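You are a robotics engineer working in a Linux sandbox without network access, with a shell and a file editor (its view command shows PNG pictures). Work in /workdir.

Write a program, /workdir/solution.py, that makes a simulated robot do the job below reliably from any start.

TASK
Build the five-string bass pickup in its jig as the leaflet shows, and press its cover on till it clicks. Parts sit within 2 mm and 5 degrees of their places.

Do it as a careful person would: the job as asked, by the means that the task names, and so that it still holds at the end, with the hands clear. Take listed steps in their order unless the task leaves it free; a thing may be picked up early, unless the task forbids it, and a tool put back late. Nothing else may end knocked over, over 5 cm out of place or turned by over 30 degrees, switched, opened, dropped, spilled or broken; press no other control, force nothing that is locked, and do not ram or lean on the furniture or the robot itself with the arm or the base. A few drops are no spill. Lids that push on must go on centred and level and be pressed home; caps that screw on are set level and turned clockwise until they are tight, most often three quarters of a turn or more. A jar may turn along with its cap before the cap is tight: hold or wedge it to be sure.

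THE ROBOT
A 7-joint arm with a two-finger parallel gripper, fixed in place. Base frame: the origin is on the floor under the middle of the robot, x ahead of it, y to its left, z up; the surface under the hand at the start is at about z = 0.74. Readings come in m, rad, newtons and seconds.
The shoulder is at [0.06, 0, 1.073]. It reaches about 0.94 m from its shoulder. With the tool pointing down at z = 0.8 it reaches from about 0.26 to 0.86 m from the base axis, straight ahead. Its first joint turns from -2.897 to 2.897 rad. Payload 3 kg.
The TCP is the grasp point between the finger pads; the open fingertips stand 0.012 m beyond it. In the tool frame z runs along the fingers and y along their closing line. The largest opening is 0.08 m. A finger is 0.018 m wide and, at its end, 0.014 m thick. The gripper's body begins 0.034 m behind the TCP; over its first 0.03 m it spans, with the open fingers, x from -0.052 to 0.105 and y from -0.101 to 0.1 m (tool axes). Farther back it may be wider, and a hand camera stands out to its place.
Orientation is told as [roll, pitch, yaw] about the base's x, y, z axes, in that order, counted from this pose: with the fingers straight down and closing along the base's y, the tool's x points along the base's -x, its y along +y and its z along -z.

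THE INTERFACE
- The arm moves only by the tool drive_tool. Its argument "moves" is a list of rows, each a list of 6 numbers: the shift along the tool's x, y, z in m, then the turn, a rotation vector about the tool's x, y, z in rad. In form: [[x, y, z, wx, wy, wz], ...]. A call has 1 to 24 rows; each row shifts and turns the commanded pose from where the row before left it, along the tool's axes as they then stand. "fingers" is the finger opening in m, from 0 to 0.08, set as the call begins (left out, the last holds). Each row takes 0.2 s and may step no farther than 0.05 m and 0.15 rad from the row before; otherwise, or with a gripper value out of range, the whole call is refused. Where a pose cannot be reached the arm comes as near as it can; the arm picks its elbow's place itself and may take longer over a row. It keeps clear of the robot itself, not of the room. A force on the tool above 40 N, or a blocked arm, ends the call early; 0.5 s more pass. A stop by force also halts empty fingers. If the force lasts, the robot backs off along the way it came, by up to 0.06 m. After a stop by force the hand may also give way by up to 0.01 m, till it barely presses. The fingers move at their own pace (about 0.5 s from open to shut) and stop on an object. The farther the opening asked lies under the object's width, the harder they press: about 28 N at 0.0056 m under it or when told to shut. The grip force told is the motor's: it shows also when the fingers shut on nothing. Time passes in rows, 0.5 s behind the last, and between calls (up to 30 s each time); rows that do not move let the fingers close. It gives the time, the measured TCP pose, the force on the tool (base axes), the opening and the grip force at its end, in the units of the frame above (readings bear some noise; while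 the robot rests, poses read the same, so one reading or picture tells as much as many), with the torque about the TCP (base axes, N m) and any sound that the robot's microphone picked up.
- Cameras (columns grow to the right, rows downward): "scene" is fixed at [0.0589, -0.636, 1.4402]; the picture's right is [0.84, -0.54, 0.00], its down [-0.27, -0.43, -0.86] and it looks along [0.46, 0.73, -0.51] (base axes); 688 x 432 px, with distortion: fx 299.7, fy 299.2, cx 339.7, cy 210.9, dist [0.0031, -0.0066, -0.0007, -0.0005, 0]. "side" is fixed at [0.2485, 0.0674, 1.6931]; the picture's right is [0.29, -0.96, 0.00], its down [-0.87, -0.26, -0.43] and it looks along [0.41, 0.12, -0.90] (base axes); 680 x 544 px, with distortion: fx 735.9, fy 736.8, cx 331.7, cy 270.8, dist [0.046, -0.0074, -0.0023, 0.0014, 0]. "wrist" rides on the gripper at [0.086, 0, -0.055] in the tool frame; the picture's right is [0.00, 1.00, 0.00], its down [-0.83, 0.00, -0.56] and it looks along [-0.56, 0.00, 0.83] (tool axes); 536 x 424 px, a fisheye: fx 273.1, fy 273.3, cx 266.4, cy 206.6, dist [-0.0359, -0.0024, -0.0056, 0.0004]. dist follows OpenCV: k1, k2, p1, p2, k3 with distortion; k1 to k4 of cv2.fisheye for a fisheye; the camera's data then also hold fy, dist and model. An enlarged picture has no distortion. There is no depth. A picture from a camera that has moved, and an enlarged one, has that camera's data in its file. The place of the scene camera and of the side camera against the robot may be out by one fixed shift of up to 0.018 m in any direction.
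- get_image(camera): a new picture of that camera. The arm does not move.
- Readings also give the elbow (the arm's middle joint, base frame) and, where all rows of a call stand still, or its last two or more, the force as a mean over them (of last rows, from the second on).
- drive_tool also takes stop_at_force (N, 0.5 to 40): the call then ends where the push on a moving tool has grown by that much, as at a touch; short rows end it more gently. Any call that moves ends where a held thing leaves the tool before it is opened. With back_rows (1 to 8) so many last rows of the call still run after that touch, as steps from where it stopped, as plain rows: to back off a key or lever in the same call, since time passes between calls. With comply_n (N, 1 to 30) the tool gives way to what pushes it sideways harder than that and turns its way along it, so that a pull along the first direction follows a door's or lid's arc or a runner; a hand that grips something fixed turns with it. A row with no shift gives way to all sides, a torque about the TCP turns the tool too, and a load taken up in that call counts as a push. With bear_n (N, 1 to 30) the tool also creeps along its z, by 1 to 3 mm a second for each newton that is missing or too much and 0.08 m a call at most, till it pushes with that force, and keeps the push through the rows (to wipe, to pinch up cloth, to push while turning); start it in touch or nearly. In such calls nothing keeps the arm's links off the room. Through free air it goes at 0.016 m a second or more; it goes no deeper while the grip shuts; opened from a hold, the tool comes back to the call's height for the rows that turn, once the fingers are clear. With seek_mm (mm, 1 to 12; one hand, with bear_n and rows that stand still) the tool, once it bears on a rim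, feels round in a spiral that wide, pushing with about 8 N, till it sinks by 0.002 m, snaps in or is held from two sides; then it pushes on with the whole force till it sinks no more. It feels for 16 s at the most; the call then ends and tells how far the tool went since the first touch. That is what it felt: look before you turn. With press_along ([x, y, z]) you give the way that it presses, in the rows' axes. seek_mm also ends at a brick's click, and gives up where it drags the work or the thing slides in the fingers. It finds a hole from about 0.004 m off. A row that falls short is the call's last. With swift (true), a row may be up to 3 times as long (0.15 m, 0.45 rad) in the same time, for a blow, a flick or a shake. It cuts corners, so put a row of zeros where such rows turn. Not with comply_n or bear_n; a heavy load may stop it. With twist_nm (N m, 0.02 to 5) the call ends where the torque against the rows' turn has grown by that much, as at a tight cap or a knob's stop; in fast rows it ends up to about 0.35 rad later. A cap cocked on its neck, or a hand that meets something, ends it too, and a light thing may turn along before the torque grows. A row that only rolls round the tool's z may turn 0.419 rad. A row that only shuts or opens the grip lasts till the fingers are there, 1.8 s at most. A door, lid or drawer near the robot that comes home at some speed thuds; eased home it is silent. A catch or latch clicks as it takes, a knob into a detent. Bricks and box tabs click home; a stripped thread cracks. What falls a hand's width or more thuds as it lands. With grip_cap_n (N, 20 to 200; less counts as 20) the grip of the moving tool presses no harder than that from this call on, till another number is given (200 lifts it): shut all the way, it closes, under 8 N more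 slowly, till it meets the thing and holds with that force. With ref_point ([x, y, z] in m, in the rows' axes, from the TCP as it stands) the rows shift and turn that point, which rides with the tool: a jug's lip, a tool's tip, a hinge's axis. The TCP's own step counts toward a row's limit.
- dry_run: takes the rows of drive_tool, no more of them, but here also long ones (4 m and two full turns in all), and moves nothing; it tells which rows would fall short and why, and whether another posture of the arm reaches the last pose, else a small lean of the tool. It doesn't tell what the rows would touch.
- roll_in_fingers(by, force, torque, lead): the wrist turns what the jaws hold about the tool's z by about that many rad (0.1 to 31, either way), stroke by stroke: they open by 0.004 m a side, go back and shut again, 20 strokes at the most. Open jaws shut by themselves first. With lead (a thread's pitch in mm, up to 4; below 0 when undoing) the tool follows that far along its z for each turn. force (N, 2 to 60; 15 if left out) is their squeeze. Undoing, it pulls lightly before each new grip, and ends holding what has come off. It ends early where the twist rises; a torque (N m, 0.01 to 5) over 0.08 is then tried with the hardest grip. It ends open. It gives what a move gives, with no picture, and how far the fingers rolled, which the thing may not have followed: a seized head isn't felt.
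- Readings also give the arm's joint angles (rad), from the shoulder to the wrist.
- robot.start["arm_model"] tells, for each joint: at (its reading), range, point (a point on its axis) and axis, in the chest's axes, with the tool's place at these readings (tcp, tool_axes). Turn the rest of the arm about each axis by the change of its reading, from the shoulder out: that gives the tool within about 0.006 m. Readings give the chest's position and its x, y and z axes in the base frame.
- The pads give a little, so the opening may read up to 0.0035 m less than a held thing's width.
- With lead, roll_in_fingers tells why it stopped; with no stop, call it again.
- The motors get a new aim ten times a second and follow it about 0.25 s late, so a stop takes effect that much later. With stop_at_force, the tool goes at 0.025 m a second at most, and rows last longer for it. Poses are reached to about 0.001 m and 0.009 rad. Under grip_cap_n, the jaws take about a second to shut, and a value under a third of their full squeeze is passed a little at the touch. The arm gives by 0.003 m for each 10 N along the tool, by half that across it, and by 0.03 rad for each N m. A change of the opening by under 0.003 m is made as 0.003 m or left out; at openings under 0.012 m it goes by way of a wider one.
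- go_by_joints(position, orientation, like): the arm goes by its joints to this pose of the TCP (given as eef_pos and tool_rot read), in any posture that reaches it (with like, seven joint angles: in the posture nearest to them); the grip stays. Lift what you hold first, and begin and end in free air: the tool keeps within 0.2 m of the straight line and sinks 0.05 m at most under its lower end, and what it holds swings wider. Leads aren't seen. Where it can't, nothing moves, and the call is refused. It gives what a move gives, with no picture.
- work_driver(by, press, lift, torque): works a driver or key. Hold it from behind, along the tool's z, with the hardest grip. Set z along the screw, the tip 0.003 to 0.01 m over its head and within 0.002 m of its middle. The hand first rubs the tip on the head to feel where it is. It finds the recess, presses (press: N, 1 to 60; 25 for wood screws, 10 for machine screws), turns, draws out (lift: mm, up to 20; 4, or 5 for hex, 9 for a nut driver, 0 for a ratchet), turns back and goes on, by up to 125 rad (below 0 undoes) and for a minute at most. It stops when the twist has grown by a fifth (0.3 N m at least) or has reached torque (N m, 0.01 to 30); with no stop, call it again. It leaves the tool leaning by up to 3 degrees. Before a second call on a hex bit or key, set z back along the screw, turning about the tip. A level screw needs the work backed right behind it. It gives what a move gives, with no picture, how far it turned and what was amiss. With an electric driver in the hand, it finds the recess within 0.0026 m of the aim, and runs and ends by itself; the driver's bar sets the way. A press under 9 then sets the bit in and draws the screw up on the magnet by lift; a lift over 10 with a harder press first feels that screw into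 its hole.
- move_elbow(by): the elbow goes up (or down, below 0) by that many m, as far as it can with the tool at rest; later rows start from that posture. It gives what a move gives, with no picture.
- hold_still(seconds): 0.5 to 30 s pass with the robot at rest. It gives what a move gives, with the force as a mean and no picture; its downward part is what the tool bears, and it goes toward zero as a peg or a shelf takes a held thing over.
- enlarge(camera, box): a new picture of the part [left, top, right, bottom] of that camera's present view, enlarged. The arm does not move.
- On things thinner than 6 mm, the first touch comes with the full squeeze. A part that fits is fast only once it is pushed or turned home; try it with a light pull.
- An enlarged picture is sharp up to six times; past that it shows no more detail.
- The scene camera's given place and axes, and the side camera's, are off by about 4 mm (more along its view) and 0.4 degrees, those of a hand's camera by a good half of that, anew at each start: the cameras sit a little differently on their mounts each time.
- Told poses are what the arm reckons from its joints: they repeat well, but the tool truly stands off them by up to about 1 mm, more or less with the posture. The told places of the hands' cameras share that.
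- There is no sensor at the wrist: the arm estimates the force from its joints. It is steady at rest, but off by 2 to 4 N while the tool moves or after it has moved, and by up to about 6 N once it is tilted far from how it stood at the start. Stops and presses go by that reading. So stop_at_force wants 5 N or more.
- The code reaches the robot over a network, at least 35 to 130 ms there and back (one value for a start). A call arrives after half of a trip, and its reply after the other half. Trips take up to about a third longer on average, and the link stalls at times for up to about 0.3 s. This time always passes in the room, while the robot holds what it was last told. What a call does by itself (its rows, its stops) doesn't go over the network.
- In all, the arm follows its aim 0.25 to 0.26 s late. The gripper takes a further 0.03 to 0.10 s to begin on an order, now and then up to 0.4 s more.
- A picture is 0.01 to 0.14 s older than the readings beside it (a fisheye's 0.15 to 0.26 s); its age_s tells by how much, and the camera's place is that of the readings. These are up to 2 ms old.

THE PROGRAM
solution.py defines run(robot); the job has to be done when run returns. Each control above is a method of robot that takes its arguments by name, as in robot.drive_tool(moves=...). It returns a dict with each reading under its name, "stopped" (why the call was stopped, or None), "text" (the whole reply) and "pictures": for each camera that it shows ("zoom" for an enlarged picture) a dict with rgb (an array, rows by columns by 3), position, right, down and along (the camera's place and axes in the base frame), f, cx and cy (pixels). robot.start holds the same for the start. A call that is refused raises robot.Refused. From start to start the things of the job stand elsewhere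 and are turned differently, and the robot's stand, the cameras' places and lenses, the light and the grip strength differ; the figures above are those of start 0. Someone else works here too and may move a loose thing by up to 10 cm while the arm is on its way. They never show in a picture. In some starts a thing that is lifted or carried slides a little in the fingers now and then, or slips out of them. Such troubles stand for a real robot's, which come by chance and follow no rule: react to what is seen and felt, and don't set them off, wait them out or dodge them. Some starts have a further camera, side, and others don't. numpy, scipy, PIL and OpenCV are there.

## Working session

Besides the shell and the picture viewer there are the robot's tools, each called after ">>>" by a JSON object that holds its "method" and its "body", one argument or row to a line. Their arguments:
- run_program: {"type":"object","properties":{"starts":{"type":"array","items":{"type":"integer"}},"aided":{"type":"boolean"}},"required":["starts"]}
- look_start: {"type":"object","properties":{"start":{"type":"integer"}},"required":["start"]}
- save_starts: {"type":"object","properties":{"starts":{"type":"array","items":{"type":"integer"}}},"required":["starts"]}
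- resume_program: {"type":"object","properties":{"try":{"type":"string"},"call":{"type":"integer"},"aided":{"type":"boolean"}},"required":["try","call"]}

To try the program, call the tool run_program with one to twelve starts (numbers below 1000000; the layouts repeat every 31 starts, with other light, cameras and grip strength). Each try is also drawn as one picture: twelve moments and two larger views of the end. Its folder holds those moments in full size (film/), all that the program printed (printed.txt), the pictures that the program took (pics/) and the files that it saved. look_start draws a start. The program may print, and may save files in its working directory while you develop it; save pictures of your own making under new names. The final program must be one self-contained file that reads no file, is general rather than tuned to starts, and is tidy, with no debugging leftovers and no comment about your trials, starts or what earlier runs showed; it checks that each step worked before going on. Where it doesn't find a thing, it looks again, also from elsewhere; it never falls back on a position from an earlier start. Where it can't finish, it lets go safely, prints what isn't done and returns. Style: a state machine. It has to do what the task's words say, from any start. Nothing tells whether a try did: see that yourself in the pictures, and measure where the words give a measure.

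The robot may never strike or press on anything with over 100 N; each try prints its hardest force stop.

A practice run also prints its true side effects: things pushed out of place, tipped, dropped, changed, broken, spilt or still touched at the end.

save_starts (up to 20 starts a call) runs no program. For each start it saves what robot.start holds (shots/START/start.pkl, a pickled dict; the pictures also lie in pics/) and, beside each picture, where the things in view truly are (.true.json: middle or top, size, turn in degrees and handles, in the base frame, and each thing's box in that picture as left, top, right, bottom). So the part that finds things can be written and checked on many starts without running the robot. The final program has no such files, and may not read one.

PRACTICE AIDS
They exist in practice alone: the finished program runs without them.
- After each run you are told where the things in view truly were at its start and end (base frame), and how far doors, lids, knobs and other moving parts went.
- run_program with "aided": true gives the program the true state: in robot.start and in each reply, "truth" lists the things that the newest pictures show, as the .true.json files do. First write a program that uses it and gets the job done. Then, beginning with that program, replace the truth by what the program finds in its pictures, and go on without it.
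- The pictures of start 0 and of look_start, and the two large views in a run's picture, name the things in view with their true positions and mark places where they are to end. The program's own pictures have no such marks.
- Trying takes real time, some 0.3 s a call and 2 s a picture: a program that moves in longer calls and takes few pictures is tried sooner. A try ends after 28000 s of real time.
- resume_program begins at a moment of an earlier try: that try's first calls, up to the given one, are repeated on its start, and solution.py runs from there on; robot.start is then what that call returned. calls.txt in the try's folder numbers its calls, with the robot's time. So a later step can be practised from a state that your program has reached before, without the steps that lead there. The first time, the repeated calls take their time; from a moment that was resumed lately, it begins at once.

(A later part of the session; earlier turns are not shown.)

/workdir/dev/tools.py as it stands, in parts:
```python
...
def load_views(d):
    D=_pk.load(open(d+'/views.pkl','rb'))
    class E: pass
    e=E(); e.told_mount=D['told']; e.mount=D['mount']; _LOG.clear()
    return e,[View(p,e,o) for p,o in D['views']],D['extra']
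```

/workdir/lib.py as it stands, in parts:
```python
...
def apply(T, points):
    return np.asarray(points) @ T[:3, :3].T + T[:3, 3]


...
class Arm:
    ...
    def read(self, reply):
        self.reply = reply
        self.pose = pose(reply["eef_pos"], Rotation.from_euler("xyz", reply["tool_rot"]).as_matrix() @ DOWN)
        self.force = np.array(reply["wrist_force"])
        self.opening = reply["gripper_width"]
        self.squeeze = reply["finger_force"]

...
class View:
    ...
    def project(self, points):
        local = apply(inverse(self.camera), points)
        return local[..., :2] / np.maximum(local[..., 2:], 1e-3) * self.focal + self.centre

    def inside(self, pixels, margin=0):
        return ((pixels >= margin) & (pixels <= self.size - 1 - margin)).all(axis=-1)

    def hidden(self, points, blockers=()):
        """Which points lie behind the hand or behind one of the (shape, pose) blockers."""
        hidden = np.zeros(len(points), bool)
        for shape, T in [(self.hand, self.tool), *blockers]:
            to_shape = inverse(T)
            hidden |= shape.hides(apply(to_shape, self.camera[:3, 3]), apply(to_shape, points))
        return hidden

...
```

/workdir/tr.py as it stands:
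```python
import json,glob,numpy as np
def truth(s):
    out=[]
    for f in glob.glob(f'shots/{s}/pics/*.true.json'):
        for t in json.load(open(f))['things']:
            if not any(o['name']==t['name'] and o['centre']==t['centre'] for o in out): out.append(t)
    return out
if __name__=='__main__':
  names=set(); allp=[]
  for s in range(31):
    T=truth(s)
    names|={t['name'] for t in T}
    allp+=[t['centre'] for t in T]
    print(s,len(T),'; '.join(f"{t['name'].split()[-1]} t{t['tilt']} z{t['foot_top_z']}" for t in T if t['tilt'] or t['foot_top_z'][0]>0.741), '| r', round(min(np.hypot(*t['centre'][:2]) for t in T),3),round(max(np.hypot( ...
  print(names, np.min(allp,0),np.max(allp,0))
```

View /workdir/v/a.png

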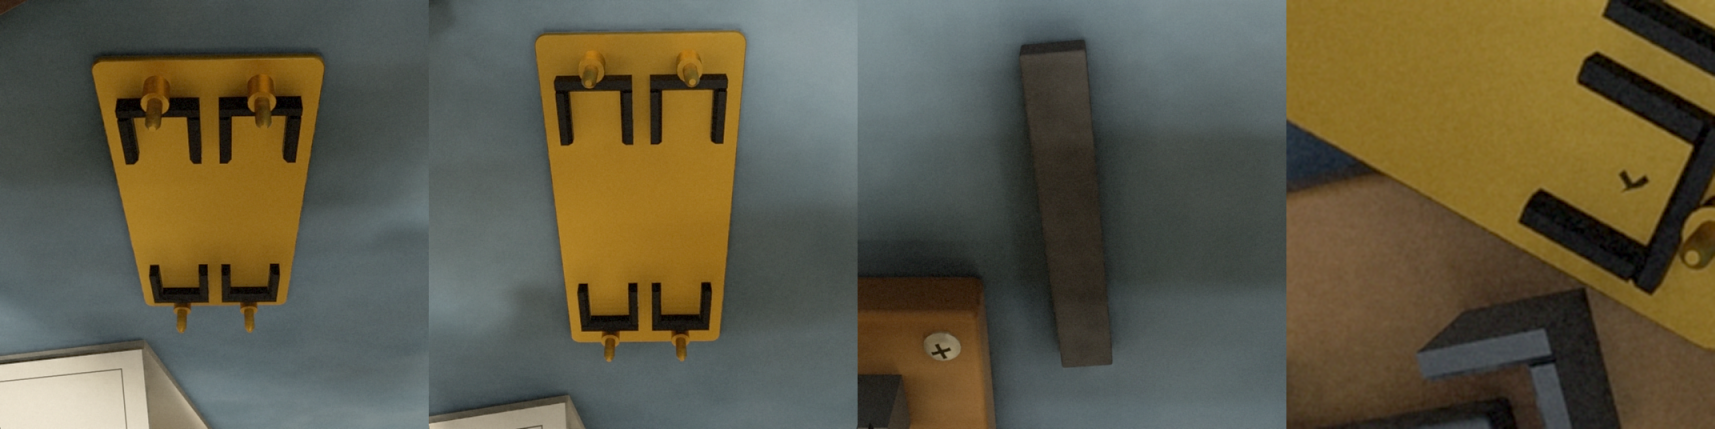

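>>> {"method": "run_program", "body": {
  "starts": [63,65,66,67,68,69,70,71,72,73,74,75]
}}

```text
start 63: the program ran to its end; ended at 59 s after 48 calls; force stops 0; side effects: none; picture: runs/014_start63/film.png
truly, at the start (base frame, m): brass baseplate middle [0.424, 0.335, 0.748], turned 128.0 degrees; bar magnet middle [0.47, 0.244, 0.743], turned 52.0 degrees; pickup coil middle [0.432, 0.494, 0.749], turned -135.0 degrees; bar magnet middle [0.658, 0.509, 0.743], turned -32.0 degrees; pickup coil middle [0.564, 0.631, 0.746], turned -41.0 degrees; steel pole middle [0.669, 0.356, 0.748], turned 26.0 degrees; steel pole middle [0.726, 0.407, 0.748], turned -33.0 degrees; steel pole middle [0.829, 0.244, 0.748], turned -70.0 degrees; steel pole middle [0.757, -0.012, 0.748], turned -2.0 degrees; steel pole middle [0.674, 0.439, 0.748], turned 135.0 degrees; steel pole middle [0.801, 0.028, 0.748], turned -166.0 degrees; steel pole middle [0.651, 0.404, 0.748], turned 12.0 degrees; steel pole middle [0.588, 0.464, 0.748], turned -162.0 degrees; steel pole middle [0.686, 0.32, 0.748], turned -163.0 degrees; steel pole middle [0.816, 0.088, 0.748], turned 92.0 degrees; pickup cover middle [0.796, 0.336, 0.75], turned -59.0 degrees
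truly, at the end (base frame, m): brass baseplate middle [0.424, 0.335, 0.748], turned 128.0 degrees; bar magnet middle [0.47, 0.244, 0.743], turned 52.0 degrees; pickup coil middle [0.432, 0.494, 0.749], turned -135.0 degrees; bar magnet middle [0.658, 0.509, 0.743], turned -32.0 degrees; pickup coil middle [0.564, 0.631, 0.746], turned -41.0 degrees; steel pole middle [0.669, 0.356, 0.748], turned 26.0 degrees; steel pole middle [0.726, 0.407, 0.748], turned -33.0 degrees; steel pole middle [0.829, 0.244, 0.748], turned -70.0 degrees; steel pole middle [0.757, -0.012, 0.748], turned -2.0 degrees; steel pole middle [0.674, 0.439, 0.748], turned 135.0 degrees; steel pole middle [0.801, 0.028, 0.748], turned -166.0 degrees; steel pole middle [0.651, 0.404, 0.748], turned 12.0 degrees; steel pole middle [0.588, 0.464, 0.748], turned -162.0 degrees; steel pole middle [0.686, 0.32, 0.748], turned -163.0 degrees; steel pole middle [0.816, 0.088, 0.748], turned 92.0 degrees; pickup cover middle [0.796, 0.336, 0.75], turned -59.0 degrees
6 [592.76 323.89 740.11] rot [  0.     0.   -44.92] [ 0.55  2.61 -2.46] [-0.07  0.03  0.07]

start 65: the program ran to its end; ended at 54 s after 44 calls; force stops 0; side effects: none; picture: runs/014_start65/film.png
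truly, at the start (base frame, m): brass baseplate middle [0.241, 0.569, 0.756], turned -64.0 degrees; bar magnet middle [0.528, 0.268, 0.743], turned 164.0 degrees; pickup coil middle [0.668, 0.346, 0.746], turned -88.0 degrees; bar magnet middle [0.741, 0.421, 0.743], turned -141.0 degrees; pickup coil middle [0.595, 0.485, 0.746], turned -139.0 degrees; steel pole middle [0.543, 0.53, 0.748], turned 21.0 degrees; steel pole middle [0.451, 0.242, 0.748], turned 70.0 degrees; steel pole middle [0.701, 0.281, 0.748], turned -67.0 degrees; steel pole middle [0.68, 0.431, 0.748], turned 159.0 degrees; steel pole middle [0.767, 0.274, 0.748], turned -36.0 degrees; steel pole middle [0.591, 0.206, 0.748], turned -166.0 degrees; steel pole middle [0.358, 0.28, 0.748], turned 108.0 degrees; steel pole middle [0.457, 0.506, 0.748], turned -160.0 degrees; steel pole middle [0.453, 0.334, 0.748], turned -153.0 degrees; steel pole middle [0.43, 0.468, 0.748], turned 115.0 degrees; pickup cover middle [0.624, 0.083, 0.75], turned -48.0 degrees
truly, at the end (base frame, m): brass baseplate middle [0.241, 0.569, 0.756], turned -64.0 degrees; bar magnet middle [0.528, 0.268, 0.743], turned 164.0 degrees; pickup coil middle [0.668, 0.346, 0.746], turned -88.0 degrees; bar magnet middle [0.741, 0.421, 0.743], turned -141.0 degrees; pickup coil middle [0.595, 0.485, 0.746], turned -139.0 degrees; steel pole middle [0.543, 0.53, 0.748], turned 21.0 degrees; steel pole middle [0.451, 0.242, 0.748], turned 70.0 degrees; steel pole middle [0.701, 0.281, 0.748], turned -67.0 degrees; steel pole middle [0.68, 0.431, 0.748], turned 159.0 degrees; steel pole middle [0.767, 0.274, 0.748], turned -36.0 degrees; steel pole middle [0.591, 0.206, 0.748], turned -166.0 degrees; steel pole middle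 [0.358, 0.28, 0.748], turned 108.0 degrees; steel pole middle [0.457, 0.506, 0.748], turned -160.0 degrees; steel pole middle [0.453, 0.334, 0.748], turned -153.0 degrees; steel pole middle [0.43, 0.468, 0.748], turned 115.0 degrees; pickup cover middle [0.624, 0.083, 0.75], turned -48.0 degrees
6 [521.52 394.46 740.38] rot [  0.     0.   -44.87] [ 2.06  0.07 -2.99] [ 0.09  0.02 -0.06]

start 66: the program ran to its end; ended at 61 s after 48 calls; force stops 0; side effects: none; picture: runs/014_start66/film.png
truly, at the start (base frame, m): brass baseplate middle [0.365, 0.426, 0.758], turned 22.0 degrees; bar magnet middle [0.718, 0.455, 0.743], turned -156.0 degrees; pickup coil middle [0.587, 0.44, 0.746], turned -165.0 degrees; bar magnet middle [0.779, 0.405, 0.743], turned -44.0 degrees; pickup coil middle [0.489, 0.61, 0.746], turned 27.0 degrees; steel pole middle [0.683, 0.033, 0.748], turned -35.0 degrees; steel pole middle [0.451, 0.249, 0.748], turned 65.0 degrees; steel pole middle [0.481, 0.308, 0.748], turned -118.0 degrees; steel pole middle [0.509, 0.281, 0.748], turned 119.0 degrees; steel pole middle [0.715, 0.392, 0.748], turned -90.0 degrees; steel pole middle [0.54, 0.264, 0.748], turned -180.0 degrees; steel pole middle [0.551, 0.219, 0.748], turned 74.0 degrees; steel pole middle [0.579, 0.13, 0.748], turned 23.0 degrees; steel pole middle [0.623, 0.143, 0.748], turned 152.0 degrees; steel pole middle [0.583, 0.206, 0.748], turned 39.0 degrees; pickup cover middle [0.781, 0.263, 0.75], turned 133.0 degrees
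truly, at the end (base frame, m): brass baseplate middle [0.365, 0.426, 0.758], turned 22.0 degrees; bar magnet middle [0.718, 0.455, 0.743], turned -156.0 degrees; pickup coil middle [0.587, 0.44, 0.746], turned -165.0 degrees; bar magnet middle [0.779, 0.405, 0.743], turned -44.0 degrees; pickup coil middle [0.489, 0.61, 0.746], turned 27.0 degrees; steel pole middle [0.683, 0.033, 0.748], turned -35.0 degrees; steel pole middle [0.451, 0.249, 0.748], turned 65.0 degrees; steel pole middle [0.481, 0.308, 0.748], turned -118.0 degrees; steel pole middle [0.509, 0.281, 0.748], turned 119.0 degrees; steel pole middle [0.715, 0.392, 0.748], turned -90.0 degrees; steel pole middle [0.54, 0.264, 0.748], turned -180.0 degrees; steel pole middle [0.551, 0.219, 0.748], turned 74.0 degrees; steel pole middle [0.579, 0.13, 0.748], turned 23.0 degrees; steel pole middle [0.623, 0.143, 0.748], turned 152.0 degrees; steel pole middle [0.583, 0.206, 0.748], turned 39.0 degrees; pickup cover middle [0.781, 0.263, 0.75], turned 133.0 degrees
6 [591.94 324.03 740.17] rot [  0.     0.   -44.94] [-1.3  -0.66  2.49] [-0.09 -0.21 -0.1 ]

start 67: the program ran to its end; ended at 54 s after 46 calls; force stops 0; side effects: none; picture: runs/014_start67/film.png
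truly, at the start (base frame, m): brass baseplate middle [0.467, 0.254, 0.748], turned 75.0 degrees; bar magnet middle [0.416, 0.367, 0.755], turned 78.0 degrees; pickup coil middle [0.53, 0.526, 0.755], turned -1.0 degrees; bar magnet middle [0.313, 0.342, 0.743], turned 90.0 degrees; pickup coil middle [0.756, 0.332, 0.746], turned 73.0 degrees; steel pole middle [0.862, 0.032, 0.748], turned 111.0 degrees; steel pole middle [0.639, 0.367, 0.748], turned -44.0 degrees; steel pole middle [0.723, -0.059, 0.748], turned 159.0 degrees; steel pole middle [0.667, 0.126, 0.748], turned -10.0 degrees; steel pole middle [0.626, 0.116, 0.748], turned -29.0 degrees; steel pole middle [0.578, 0.036, 0.748], turned -177.0 degrees; steel pole middle [0.679, 0.355, 0.748], turned 54.0 degrees; steel pole middle [0.579, 0.192, 0.748], turned 124.0 degrees; steel pole middle [0.736, 0.253, 0.748], turned -39.0 degrees; steel pole middle [0.75, 0.217, 0.748], turned -152.0 degrees; pickup cover middle [0.854, 0.198, 0.75], turned -21.0 degrees
truly, at the end (base frame, m): brass baseplate middle [0.467, 0.254, 0.748], turned 75.0 degrees; bar magnet middle [0.416, 0.367, 0.755], turned 78.0 degrees; pickup coil middle [0.53, 0.526, 0.755], turned -1.0 degrees; bar magnet middle [0.313, 0.342, 0.743], turned 90.0 degrees; pickup coil middle [0.756, 0.332, 0.746], turned 73.0 degrees; steel pole middle [0.862, 0.032, 0.748], turned 111.0 degrees; steel pole middle [0.639, 0.367, 0.748], turned -44.0 degrees; steel pole middle [0.723, -0.059, 0.748], turned 159.0 degrees; steel pole middle [0.667, 0.126, 0.748], turned -10.0 degrees; steel pole middle [0.626, 0.116, 0.748], turned -29.0 degrees; steel pole middle [0.578, 0.036, 0.748], turned -177.0 degrees; steel pole middle [0.679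, 0.355, 0.748], turned 54.0 degrees; steel pole middle [0.579, 0.192, 0.748], turned 124.0 degrees; steel pole middle [0.736, 0.253, 0.748], turned -39.0 degrees; steel pole middle [0.75, 0.217, 0.748], turned -152.0 degrees; pickup cover middle [0.854, 0.198, 0.75], turned -21.0 degrees
6 [627.37 288.38 739.82] rot [  0.     0.   -45.08] [ 1.43 -1.07 -2.66] [-0.05 -0.45 -0.  ]

start 68: the program ran to its end; ended at 60 s after 49 calls; force stops 0; side effects: none; picture: runs/014_start68/film.png
truly, at the start (base frame, m): brass baseplate middle [0.638, 0.479, 0.758], turned 106.0 degrees; bar magnet middle [0.569, 0.24, 0.743], turned -60.0 degrees; pickup coil middle [0.707, 0.242, 0.746], turned 90.0 degrees; bar magnet middle [0.581, 0.324, 0.743], turned -7.0 degrees; pickup coil middle [0.758, 0.262, 0.746], turned 93.0 degrees; steel pole middle [0.534, 0.147, 0.748], turned 31.0 degrees; steel pole middle [0.441, 0.123, 0.748], turned -142.0 degrees; steel pole middle [0.457, 0.061, 0.748], turned -35.0 degrees; steel pole middle [0.508, 0.184, 0.748], turned -129.0 degrees; steel pole middle [0.481, -0.002, 0.748], turned 83.0 degrees; steel pole middle [0.712, 0.079, 0.748], turned 158.0 degrees; steel pole middle [0.825, 0.232, 0.748], turned -156.0 degrees; steel pole middle [0.411, 0.123, 0.748], turned -137.0 degrees; steel pole middle [0.801, 0.183, 0.748], turned -60.0 degrees; steel pole middle [0.721, 0.114, 0.748], turned -83.0 degrees; pickup cover middle [0.846, -0.038, 0.75], turned 29.0 degrees
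truly, at the end (base frame, m): brass baseplate middle [0.638, 0.479, 0.758], turned 106.0 degrees; bar magnet middle [0.569, 0.24, 0.743], turned -60.0 degrees; pickup coil middle [0.707, 0.242, 0.746], turned 90.0 degrees; bar magnet middle [0.581, 0.324, 0.743], turned -7.0 degrees; pickup coil middle [0.758, 0.262, 0.746], turned 93.0 degrees; steel pole middle [0.534, 0.147, 0.748], turned 31.0 degrees; steel pole middle [0.441, 0.123, 0.748], turned -142.0 degrees; steel pole middle [0.457, 0.061, 0.748], turned -35.0 degrees; steel pole middle [0.508, 0.184, 0.748], turned -129.0 degrees; steel pole middle [0.481, -0.002, 0.748], turned 83.0 degrees; steel pole middle [0.712, 0.079, 0.748], turned 158.0 degrees; steel pole middle [0.825, 0.232, 0.748], turned -156.0 degrees; steel pole middle [0.411, 0.123, 0.748], turned -137.0 degrees; steel pole middle [0.801, 0.183, 0.748], turned -60.0 degrees; steel pole middle [0.721, 0.114, 0.748], turned -83.0 degrees; pickup cover middle [0.846, -0.038, 0.75], turned 29.0 degrees
6 [647.62 209.91 740.36] rot [  0.     0.   -90.19] [-0.24  0.11  0.91] [-0.01 -0.22  0.66]

start 69: the program ran to its end; ended at 55 s after 44 calls; force stops 0; side effects: none; picture: runs/014_start69/film.png
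truly, at the start (base frame, m): brass baseplate middle [0.484, -0.217, 0.748], turned 129.0 degrees; bar magnet middle [0.47, -0.058, 0.743], turned 107.0 degrees; pickup coil middle [0.771, -0.091, 0.75], turned 157.0 degrees; bar magnet middle [0.599, -0.013, 0.758], turned -51.0 degrees; pickup coil middle [0.787, 0.013, 0.758], turned 74.0 degrees; steel pole middle [0.76, -0.217, 0.748], turned 159.0 degrees; steel pole middle [0.706, -0.525, 0.748], turned 35.0 degrees; steel pole middle [0.476, -0.579, 0.748], turned 100.0 degrees; steel pole middle [0.676, -0.321, 0.748], turned 96.0 degrees; steel pole middle [0.451, -0.412, 0.748], turned 152.0 degrees; steel pole middle [0.792, -0.477, 0.748], turned -113.0 degrees; steel pole middle [0.733, -0.246, 0.748], turned -143.0 degrees; steel pole middle [0.707, -0.198, 0.748], turned -147.0 degrees; steel pole middle [0.694, -0.163, 0.748], turned -140.0 degrees; steel pole middle [0.515, -0.346, 0.748], turned 159.0 degrees; pickup cover middle [0.734, -0.355, 0.75], turned -85.0 degrees
truly, at the end (base frame, m): brass baseplate middle [0.484, -0.217, 0.748], turned 129.0 degrees; bar magnet middle [0.47, -0.058, 0.743], turned 107.0 degrees; pickup coil middle [0.771, -0.091, 0.75], turned 157.0 degrees; bar magnet middle [0.599, -0.013, 0.758], turned -51.0 degrees; pickup coil middle [0.787, 0.013, 0.758], turned 74.0 degrees; steel pole middle [0.76, -0.217, 0.748], turned 159.0 degrees; steel pole middle [0.706, -0.525, 0.748], turned 35.0 degrees; steel pole middle [0.476, -0.579, 0.748], turned 100.0 degrees; steel pole middle [0.676, -0.321, 0.748], turned 96.0 degrees; steel pole middle [0.451, -0.412, 0.748], turned 152.0 degrees; steel pole middle [0.792, -0.477, 0.748], turned -113.0 degrees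; steel pole middle [0.733, -0.246, 0.748], turned -143.0 degrees; steel pole middle [0.707, -0.198, 0.748], turned -147.0 degrees; steel pole middle [0.694, -0.163, 0.748], turned -140.0 degrees; steel pole middle [0.515, -0.346, 0.748], turned 159.0 degrees; pickup cover middle [0.734, -0.355, 0.75], turned -85.0 degrees
6 [ 597.93 -240.91  740.75] rot [  0.     0.   -90.04] [-1.   -0.05  1.85] [ 0.04 -0.26  0.16]

start 70: the program ran to its end; ended at 59 s after 47 calls; force stops 0; side effects: none; picture: runs/014_start70/film.png
truly, at the start (base frame, m): brass baseplate middle [0.336, 0.521, 0.763], turned 121.0 degrees; bar magnet middle [0.5, 0.53, 0.743], turned 103.0 degrees; pickup coil middle [0.298, 0.426, 0.746], turned -55.0 degrees; bar magnet middle [0.372, 0.716, 0.751], turned 77.0 degrees; pickup coil middle [0.509, 0.67, 0.754], turned 148.0 degrees; steel pole middle [0.591, 0.436, 0.748], turned -27.0 degrees; steel pole middle [0.731, 0.443, 0.748], turned 146.0 degrees; steel pole middle [0.365, 0.292, 0.748], turned 30.0 degrees; steel pole middle [0.61, 0.378, 0.748], turned 82.0 degrees; steel pole middle [0.505, 0.595, 0.748], turned 12.0 degrees; steel pole middle [0.565, 0.403, 0.748], turned 31.0 degrees; steel pole middle [0.614, 0.512, 0.748], turned 146.0 degrees; steel pole middle [0.434, 0.58, 0.748], turned 164.0 degrees; steel pole middle [0.422, 0.401, 0.748], turned -102.0 degrees; steel pole middle [0.675, 0.204, 0.748], turned 134.0 degrees; pickup cover middle [0.692, 0.375, 0.75], turned -129.0 degrees
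truly, at the end (base frame, m): brass baseplate middle [0.336, 0.521, 0.763], turned 121.0 degrees; bar magnet middle [0.5, 0.53, 0.743], turned 103.0 degrees; pickup coil middle [0.298, 0.426, 0.746], turned -55.0 degrees; bar magnet middle [0.372, 0.716, 0.751], turned 77.0 degrees; pickup coil middle [0.509, 0.67, 0.754], turned 148.0 degrees; steel pole middle [0.591, 0.436, 0.748], turned -27.0 degrees; steel pole middle [0.731, 0.443, 0.748], turned 146.0 degrees; steel pole middle [0.365, 0.292, 0.748], turned 30.0 degrees; steel pole middle [0.61, 0.378, 0.748], turned 82.0 degrees; steel pole middle [0.505, 0.595, 0.748], turned 12.0 degrees; steel pole middle [0.565, 0.403, 0.748], turned 31.0 degrees; steel pole middle [0.614, 0.512, 0.748], turned 146.0 degrees; steel pole middle [0.434, 0.58, 0.748], turned 164.0 degrees; steel pole middle [0.422, 0.401, 0.748], turned -102.0 degrees; steel pole middle [0.675, 0.204, 0.748], turned 134.0 degrees; pickup cover middle [0.692, 0.375, 0.75], turned -129.0 degrees
6 [451.   465.03 740.2 ] rot [  0.     0.   -44.93] [-3.14 -0.01  2.85] [-0.03 -0.2   0.25]

start 71: the program ran to its end; ended at 55 s after 45 calls; force stops 0; side effects: none; picture: runs/014_start71/film.png
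truly, at the start (base frame, m): brass baseplate middle [0.127, 0.537, 0.748], turned 105.0 degrees; bar magnet middle [0.302, 0.457, 0.743], turned 146.0 degrees; pickup coil middle [0.39, 0.42, 0.751], turned 132.0 degrees; bar magnet middle [0.596, 0.476, 0.743], turned 74.0 degrees; pickup coil middle [0.384, 0.787, 0.746], turned -91.0 degrees; steel pole middle [0.326, 0.377, 0.748], turned -141.0 degrees; steel pole middle [0.441, 0.25, 0.748], turned 102.0 degrees; steel pole middle [0.681, 0.249, 0.748], turned -41.0 degrees; steel pole middle [0.424, 0.33, 0.748], turned 133.0 degrees; steel pole middle [0.547, 0.495, 0.748], turned 177.0 degrees; steel pole middle [0.467, 0.331, 0.748], turned 4.0 degrees; steel pole middle [0.577, 0.563, 0.748], turned 104.0 degrees; steel pole middle [0.497, 0.233, 0.748], turned 164.0 degrees; steel pole middle [0.547, 0.418, 0.748], turned 110.0 degrees; steel pole middle [0.462, 0.557, 0.748], turned -125.0 degrees; pickup cover middle [0.707, 0.412, 0.75], turned 35.0 degrees
truly, at the end (base frame, m): brass baseplate middle [0.127, 0.537, 0.748], turned 105.0 degrees; bar magnet middle [0.302, 0.457, 0.743], turned 146.0 degrees; pickup coil middle [0.39, 0.42, 0.751], turned 132.0 degrees; bar magnet middle [0.596, 0.476, 0.743], turned 74.0 degrees; pickup coil middle [0.384, 0.787, 0.746], turned -91.0 degrees; steel pole middle [0.326, 0.377, 0.748], turned -141.0 degrees; steel pole middle [0.441, 0.25, 0.748], turned 102.0 degrees; steel pole middle [0.681, 0.249, 0.748], turned -41.0 degrees; steel pole middle [0.424, 0.33, 0.748], turned 133.0 degrees; steel pole middle [0.547, 0.495, 0.748], turned 177.0 degrees; steel pole middle [0.467, 0.331, 0.748], turned 4.0 degrees; steel pole middle [0.577,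 0.563, 0.748], turned 104.0 degrees; steel pole middle [0.497, 0.233, 0.748], turned 164.0 degrees; steel pole middle [0.547, 0.418, 0.748], turned 110.0 degrees; steel pole middle [0.462, 0.557, 0.748], turned -125.0 degrees; pickup cover middle [0.707, 0.412, 0.75], turned 35.0 degrees
6 [451.29 464.6  739.9 ] rot [  0.     0.   -45.27] [ 1.7  -3.    0.98] [-0.12 -0.06  0.04]

start 72: the program ran to its end; ended at 56 s after 46 calls; force stops 0; side effects: none; picture: runs/014_start72/film.png
truly, at the start (base frame, m): brass baseplate middle [-0.016, 0.595, 0.751], turned 112.0 degrees; bar magnet middle [0.274, 0.454, 0.743], turned 130.0 degrees; pickup coil middle [0.042, 0.71, 0.761], turned -36.0 degrees; bar magnet middle [0.396, 0.76, 0.743], turned -120.0 degrees; pickup coil middle [0.073, 0.783, 0.761], turned -4.0 degrees; steel pole middle [0.214, 0.433, 0.748], turned -118.0 degrees; steel pole middle [0.595, 0.589, 0.748], turned -32.0 degrees; steel pole middle [0.457, 0.755, 0.748], turned 178.0 degrees; steel pole middle [0.286, 0.521, 0.748], turned -73.0 degrees; steel pole middle [0.207, 0.52, 0.748], turned 81.0 degrees; steel pole middle [0.47, 0.436, 0.748], turned 136.0 degrees; steel pole middle [0.515, 0.638, 0.748], turned 43.0 degrees; steel pole middle [0.597, 0.671, 0.748], turned 2.0 degrees; steel pole middle [0.387, 0.674, 0.748], turned 17.0 degrees; steel pole middle [0.473, 0.646, 0.748], turned 158.0 degrees; pickup cover middle [0.251, 0.741, 0.75], turned -86.0 degrees
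truly, at the end (base frame, m): brass baseplate middle [-0.016, 0.595, 0.751], turned 112.0 degrees; bar magnet middle [0.274, 0.454, 0.743], turned 130.0 degrees; pickup coil middle [0.042, 0.71, 0.761], turned -36.0 degrees; bar magnet middle [0.396, 0.76, 0.743], turned -120.0 degrees; pickup coil middle [0.073, 0.783, 0.761], turned -4.0 degrees; steel pole middle [0.214, 0.433, 0.748], turned -118.0 degrees; steel pole middle [0.595, 0.589, 0.748], turned -32.0 degrees; steel pole middle [0.457, 0.755, 0.748], turned 178.0 degrees; steel pole middle [0.286, 0.521, 0.748], turned -73.0 degrees; steel pole middle [0.207, 0.52, 0.748], turned 81.0 degrees; steel pole middle [0.47, 0.436, 0.748], turned 136.0 degrees; steel pole middle [0.515, 0.638, 0.748], turned 43.0 degrees; steel pole middle [0.597, 0.671, 0.748], turned 2.0 degrees; steel pole middle [0.387, 0.674, 0.748], turned 17.0 degrees; steel pole middle [0.473, 0.646, 0.748], turned 158.0 degrees; pickup cover middle [0.251, 0.741, 0.75], turned -86.0 degrees
6 [290.09 597.76 739.75] rot [ 0.    0.   -0.03] [ 0.24  0.59 -0.59] [0.12 0.2  0.06]

start 73: the program ran to its end; ended at 60 s after 46 calls; force stops 0; side effects: none; picture: runs/014_start73/film.png
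truly, at the start (base frame, m): brass baseplate middle [0.325, 0.438, 0.748], turned 99.0 degrees; bar magnet middle [0.505, 0.433, 0.753], turned 175.0 degrees; pickup coil middle [0.532, 0.536, 0.76], turned -62.0 degrees; bar magnet middle [0.384, 0.573, 0.743], turned -14.0 degrees; pickup coil middle [0.622, 0.503, 0.746], turned 45.0 degrees; steel pole middle [0.56, 0.252, 0.748], turned -3.0 degrees; steel pole middle [0.492, 0.339, 0.748], turned 67.0 degrees; steel pole middle [0.701, 0.308, 0.748], turned -40.0 degrees; steel pole middle [0.459, 0.264, 0.748], turned -128.0 degrees; steel pole middle [0.495, 0.179, 0.748], turned 135.0 degrees; steel pole middle [0.605, 0.106, 0.748], turned 141.0 degrees; steel pole middle [0.575, 0.442, 0.748], turned -67.0 degrees; steel pole middle [0.525, 0.261, 0.748], turned -34.0 degrees; steel pole middle [0.56, 0.121, 0.748], turned -74.0 degrees; steel pole middle [0.857, 0.293, 0.748], turned 128.0 degrees; pickup cover middle [0.781, 0.244, 0.75], turned -44.0 degrees
truly, at the end (base frame, m): brass baseplate middle [0.325, 0.438, 0.748], turned 99.0 degrees; bar magnet middle [0.505, 0.433, 0.753], turned 175.0 degrees; pickup coil middle [0.532, 0.536, 0.76], turned -62.0 degrees; bar magnet middle [0.384, 0.573, 0.743], turned -14.0 degrees; pickup coil middle [0.622, 0.503, 0.746], turned 45.0 degrees; steel pole middle [0.56, 0.252, 0.748], turned -3.0 degrees; steel pole middle [0.492, 0.339, 0.748], turned 67.0 degrees; steel pole middle [0.701, 0.308, 0.748], turned -40.0 degrees; steel pole middle [0.459, 0.264, 0.748], turned -128.0 degrees; steel pole middle [0.495, 0.179, 0.748], turned 135.0 degrees; steel pole middle [0.605, 0.106, 0.748], turned 141.0 degrees; steel pole middle [0.575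, 0.442, 0.748], turned -67.0 degrees; steel pole middle [0.525, 0.261, 0.748], turned -34.0 degrees; steel pole middle [0.56, 0.121, 0.748], turned -74.0 degrees; steel pole middle [0.857, 0.293, 0.748], turned 128.0 degrees; pickup cover middle [0.781, 0.244, 0.75], turned -44.0 degrees
6 [557.4  359.37 740.14] rot [  0.     0.   -44.95] [ 2.28 -2.55 -0.24] [-0.03  0.11 -0.07]

start 74: the program ran to its end; ended at 53 s after 44 calls; force stops 0; side effects: none; picture: runs/014_start74/film.png
truly, at the start (base frame, m): brass baseplate middle [0.371, 0.569, 0.763], turned -45.0 degrees; bar magnet middle [0.554, 0.699, 0.743], turned 141.0 degrees; pickup coil middle [0.446, 0.484, 0.76], turned -124.0 degrees; bar magnet middle [0.579, 0.542, 0.743], turned 124.0 degrees; pickup coil middle [0.346, 0.68, 0.746], turned -138.0 degrees; steel pole middle [0.624, 0.188, 0.748], turned 116.0 degrees; steel pole middle [0.308, 0.4, 0.748], turned -153.0 degrees; steel pole middle [0.578, 0.592, 0.748], turned -46.0 degrees; steel pole middle [0.334, 0.46, 0.748], turned 146.0 degrees; steel pole middle [0.517, 0.248, 0.748], turned -151.0 degrees; steel pole middle [0.495, 0.564, 0.748], turned 133.0 degrees; steel pole middle [0.644, 0.413, 0.748], turned -132.0 degrees; steel pole middle [0.448, 0.405, 0.748], turned -41.0 degrees; steel pole middle [0.571, 0.385, 0.748], turned -99.0 degrees; steel pole middle [0.672, 0.51, 0.748], turned 131.0 degrees; pickup cover middle [0.532, 0.18, 0.75], turned -127.0 degrees
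truly, at the end (base frame, m): brass baseplate middle [0.371, 0.569, 0.763], turned -45.0 degrees; bar magnet middle [0.554, 0.699, 0.743], turned 141.0 degrees; pickup coil middle [0.446, 0.484, 0.76], turned -124.0 degrees; bar magnet middle [0.579, 0.542, 0.743], turned 124.0 degrees; pickup coil middle [0.346, 0.68, 0.746], turned -138.0 degrees; steel pole middle [0.624, 0.188, 0.748], turned 116.0 degrees; steel pole middle [0.308, 0.4, 0.748], turned -153.0 degrees; steel pole middle [0.578, 0.592, 0.748], turned -46.0 degrees; steel pole middle [0.334, 0.46, 0.748], turned 146.0 degrees; steel pole middle [0.517, 0.248, 0.748], turned -151.0 degrees; steel pole middle [0.495, 0.564, 0.748], turned 133.0 degrees; steel pole middle [0.644, 0.413, 0.748], turned -132.0 degrees; steel pole middle [0.448, 0.405, 0.748], turned -41.0 degrees; steel pole middle [0.571, 0.385, 0.748], turned -99.0 degrees; steel pole middle [0.672, 0.51, 0.748], turned 131.0 degrees; pickup cover middle [0.532, 0.18, 0.75], turned -127.0 degrees
6 [522.25 465.29 740.28] rot [  0.     0.   -45.07] [-0.53  1.6   1.76] [-0.05  0.29 -0.03]

start 75: the program ran to its end; ended at 58 s after 47 calls; force stops 0; side effects: none; picture: runs/014_start75/film.png
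truly, at the start (base frame, m): brass baseplate middle [0.175, 0.725, 0.748], turned -120.0 degrees; bar magnet middle [0.242, 0.624, 0.757], turned -114.0 degrees; pickup coil middle [0.424, 0.722, 0.746], turned -136.0 degrees; bar magnet middle [0.453, 0.539, 0.754], turned 164.0 degrees; pickup coil middle [0.159, 0.59, 0.746], turned 110.0 degrees; steel pole middle [0.267, 0.416, 0.748], turned -31.0 degrees; steel pole middle [0.572, 0.401, 0.748], turned 82.0 degrees; steel pole middle [0.238, 0.436, 0.748], turned -111.0 degrees; steel pole middle [0.526, 0.49, 0.748], turned 42.0 degrees; steel pole middle [0.407, 0.325, 0.748], turned 104.0 degrees; steel pole middle [0.631, 0.445, 0.748], turned 52.0 degrees; steel pole middle [0.276, 0.354, 0.748], turned -38.0 degrees; steel pole middle [0.255, 0.522, 0.748], turned -138.0 degrees; steel pole middle [0.356, 0.636, 0.748], turned 100.0 degrees; steel pole middle [0.386, 0.397, 0.748], turned -8.0 degrees; pickup cover middle [0.527, 0.619, 0.75], turned -51.0 degrees
truly, at the end (base frame, m): brass baseplate middle [0.175, 0.725, 0.748], turned -120.0 degrees; bar magnet middle [0.242, 0.624, 0.757], turned -114.0 degrees; pickup coil middle [0.424, 0.722, 0.746], turned -136.0 degrees; bar magnet middle [0.453, 0.539, 0.754], turned 164.0 degrees; pickup coil middle [0.159, 0.59, 0.746], turned 110.0 degrees; steel pole middle [0.267, 0.416, 0.748], turned -31.0 degrees; steel pole middle [0.572, 0.401, 0.748], turned 82.0 degrees; steel pole middle [0.238, 0.436, 0.748], turned -111.0 degrees; steel pole middle [0.526, 0.49, 0.748], turned 42.0 degrees; steel pole middle [0.407, 0.325, 0.748], turned 104.0 degrees; steel pole middle [0.631, 0.445, 0.748], turned 52.0 degrees; steel pole middle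 [0.276, 0.354, 0.748], turned -38.0 degrees; steel pole middle [0.255, 0.522, 0.748], turned -138.0 degrees; steel pole middle [0.356, 0.636, 0.748], turned 100.0 degrees; steel pole middle [0.386, 0.397, 0.748], turned -8.0 degrees; pickup cover middle [0.527, 0.619, 0.75], turned -51.0 degrees
6 [380.17 536.14 739.86] rot [  0.     0.   -44.95] [0.68 3.4  2.31] [-0.18 -0.02  0.02]
```

```bash
cd /workdir; cat > dev/ds.py <<'EOF'
exec(open('lib.py').read()); exec(open('dev/tools.py').read())
import time,glob,sys,os
sys.path.insert(0,'.')
from tr import truth
KIND={'brass baseplate':'plate','bar magnet':'magnet','pickup coil':'coil','steel pole':'pole','pickup cover':'cover'}
def sets():
    out={}
    for d in glob.glob('runs/01[3-6]_start*'):
        if os.path.exists(d+'/views.pkl'): out[int(d.split('start')[1])]=d
    return dict(sorted(out.items()))
EOF
cat > dev/t_col.py <<'EOF'
exec(open('dev/ds.py').read())
S={}
for s,d in sets().items():
    e,vs,x=load_views(d); J=x['jig']; vs=vs[x['n1']:]
    ref=np.median([np.median(v.tones[::4,::4].reshape(-1,3),axis=0) for v in vs],axis=0)
    meds=np.array([np.median(v.tones[::4,::4].reshape(-1,3),axis=0) for v in vs])
    noise=np.median([np.median(np.abs(np.diff(v.tones[::3],axis=1))) for v in vs])
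    print(s,'table',np.exp(ref)-15,'sd light',meds.mean(1).std().round(2),'sd warm',(meds[:,0]-meds[:,2]).std().round(2),'noise',noise.round(4))
    T=[(KIND[t['name']],np.array(t['centre'])+[0,0,t['size'][2]/2-(0.014 if 'plate' in t['name'] else 0)]+(np.array([np.cos(np.radians(t['yaw'])),np.sin(np.radians(t['yaw'])),0])*0.00875 if 'coil' in t['name'] else 0)) for t in truth(s%31) if t['tilt']<60]
    T+=[('holder',apply(J,[0.19,-0.025,0.012])),('tray',apply(J,[-0.225,-0.05,0.006])),('board',apply(J,[0,0.04,0.014])),('pad',apply(J,[0,0,0.022]))]
    for k,p in T:
        c=[]
        for v in vs:
            u=v.project(p[None])[0]
            if v.inside(u,5) and not v.hidden(p[None])[0]: c.append(v.tones[int(u[1]+.5),int(u[0]+.5)]-ref)
        if c: c=np.mean(c,0); S.setdefault(k,[]).append([c[0]-c[2],c[1]-(c[0]+c[2])/2,c.mean()])
for k,a in S.items(): print(k,len(a),*[n+str(np.percentile(np.array(a)[:,i],[0,10,50,90,100])) for i,n in enumerate(('warm','green','light'))])
EOF
python dev/t_col.py
```

```text
62 table [ 83.8   95.15 104.09] sd light 0.09 sd warm 0.05 noise 0.0029
63 table [78.12 90.23 92.66] sd light 0.08 sd warm 0.06 noise 0.0041
64 table [ 66.29  81.62 100.31] sd light 0.1 sd warm 0.06 noise 0.006
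65 table [83.63 85.16 86.8 ] sd light 0.09 sd warm 0.07 noise 0.0035
66 table [77.99 90.33 92.8 ] sd light 0.09 sd warm 0.05 noise 0.0059
67 table [61.72 69.84 68.59] sd light 0.08 sd warm 0.06 noise 0.0054
68 table [83.52 90.73 90.96] sd light 0.15 sd warm 0.07 noise 0.0048
69 table [64.82 75.05 78.12] sd light 0.12 sd warm 0.04 noise 0.0036
70 table [67.76 76.63 77.54] sd light 0.11 sd warm 0.05 noise 0.0034
71 table [64.45 71.56 75.31] sd light 0.09 sd warm 0.05 noise 0.0031
72 table [ 74.98  94.77 101.8 ] sd light 0.1 sd warm 0.06 noise 0.0069
73 table [64.29 70.61 73.23] sd light 0.08 sd warm 0.06 noise 0.0054
74 table [74.41 81.3  82.62] sd light 0.14 sd warm 0.06 noise 0.0038
75 table [74.38 87.52 97.95] sd light 0.09 sd warm 0.04 noise 0.0033
plate 14 warm[1.4  1.46 1.55 1.64 1.64] green[0.32 0.34 0.36 0.38 0.38] light[-0.36 -0.23  0.08  0.31  0.39]
magnet 28 warm[0.2  0.2  0.26 0.29 0.3 ] green[-0.07 -0.05 -0.03 -0.01 -0.  ] light[-0.53 -0.51 -0.38 -0.31 -0.17]
coil 27 warm[0.41 0.45 0.53 0.59 0.61] green[0.03 0.04 0.06 0.07 0.07] light[0.37 0.52 0.61 0.75 0.87]
pole 140 warm[0.21 0.29 0.37 0.45 0.49] green[-0.03 -0.02  0.    0.02  0.04] light[0.19 0.34 0.56 0.73 0.83]
cover 14 warm[0.23 0.25 0.35 0.4  0.42] green[-0.06 -0.04 -0.03 -0.01 -0.  ] light[-1.18 -1.17 -1.05 -0.6  -0.43]
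holder 14 warm[0.69 0.71 0.77 0.81 0.81] green[-0.09 -0.07 -0.06 -0.04 -0.04] light[-0.7  -0.66 -0.59 -0.53 -0.52]
tray 14 warm[-0.03  0.28  0.53  1.1   1.44] green[-0.07 -0.06 -0.05  0.14  0.34] light[-0.9  -0.72 -0.53 -0.19 -0.13]
board 14 warm[1.01 1.06 1.09 1.12 1.13] green[0.02 0.02 0.05 0.07 0.07] light[-0.16 -0.15 -0.11  0.    0.01]
pad 14 warm[0.14 0.15 0.2  0.25 0.26] green[-0.04 -0.03 -0.02 -0.    0.02] light[-0.34 -0.29 -0.09  0.03  0.06]
```

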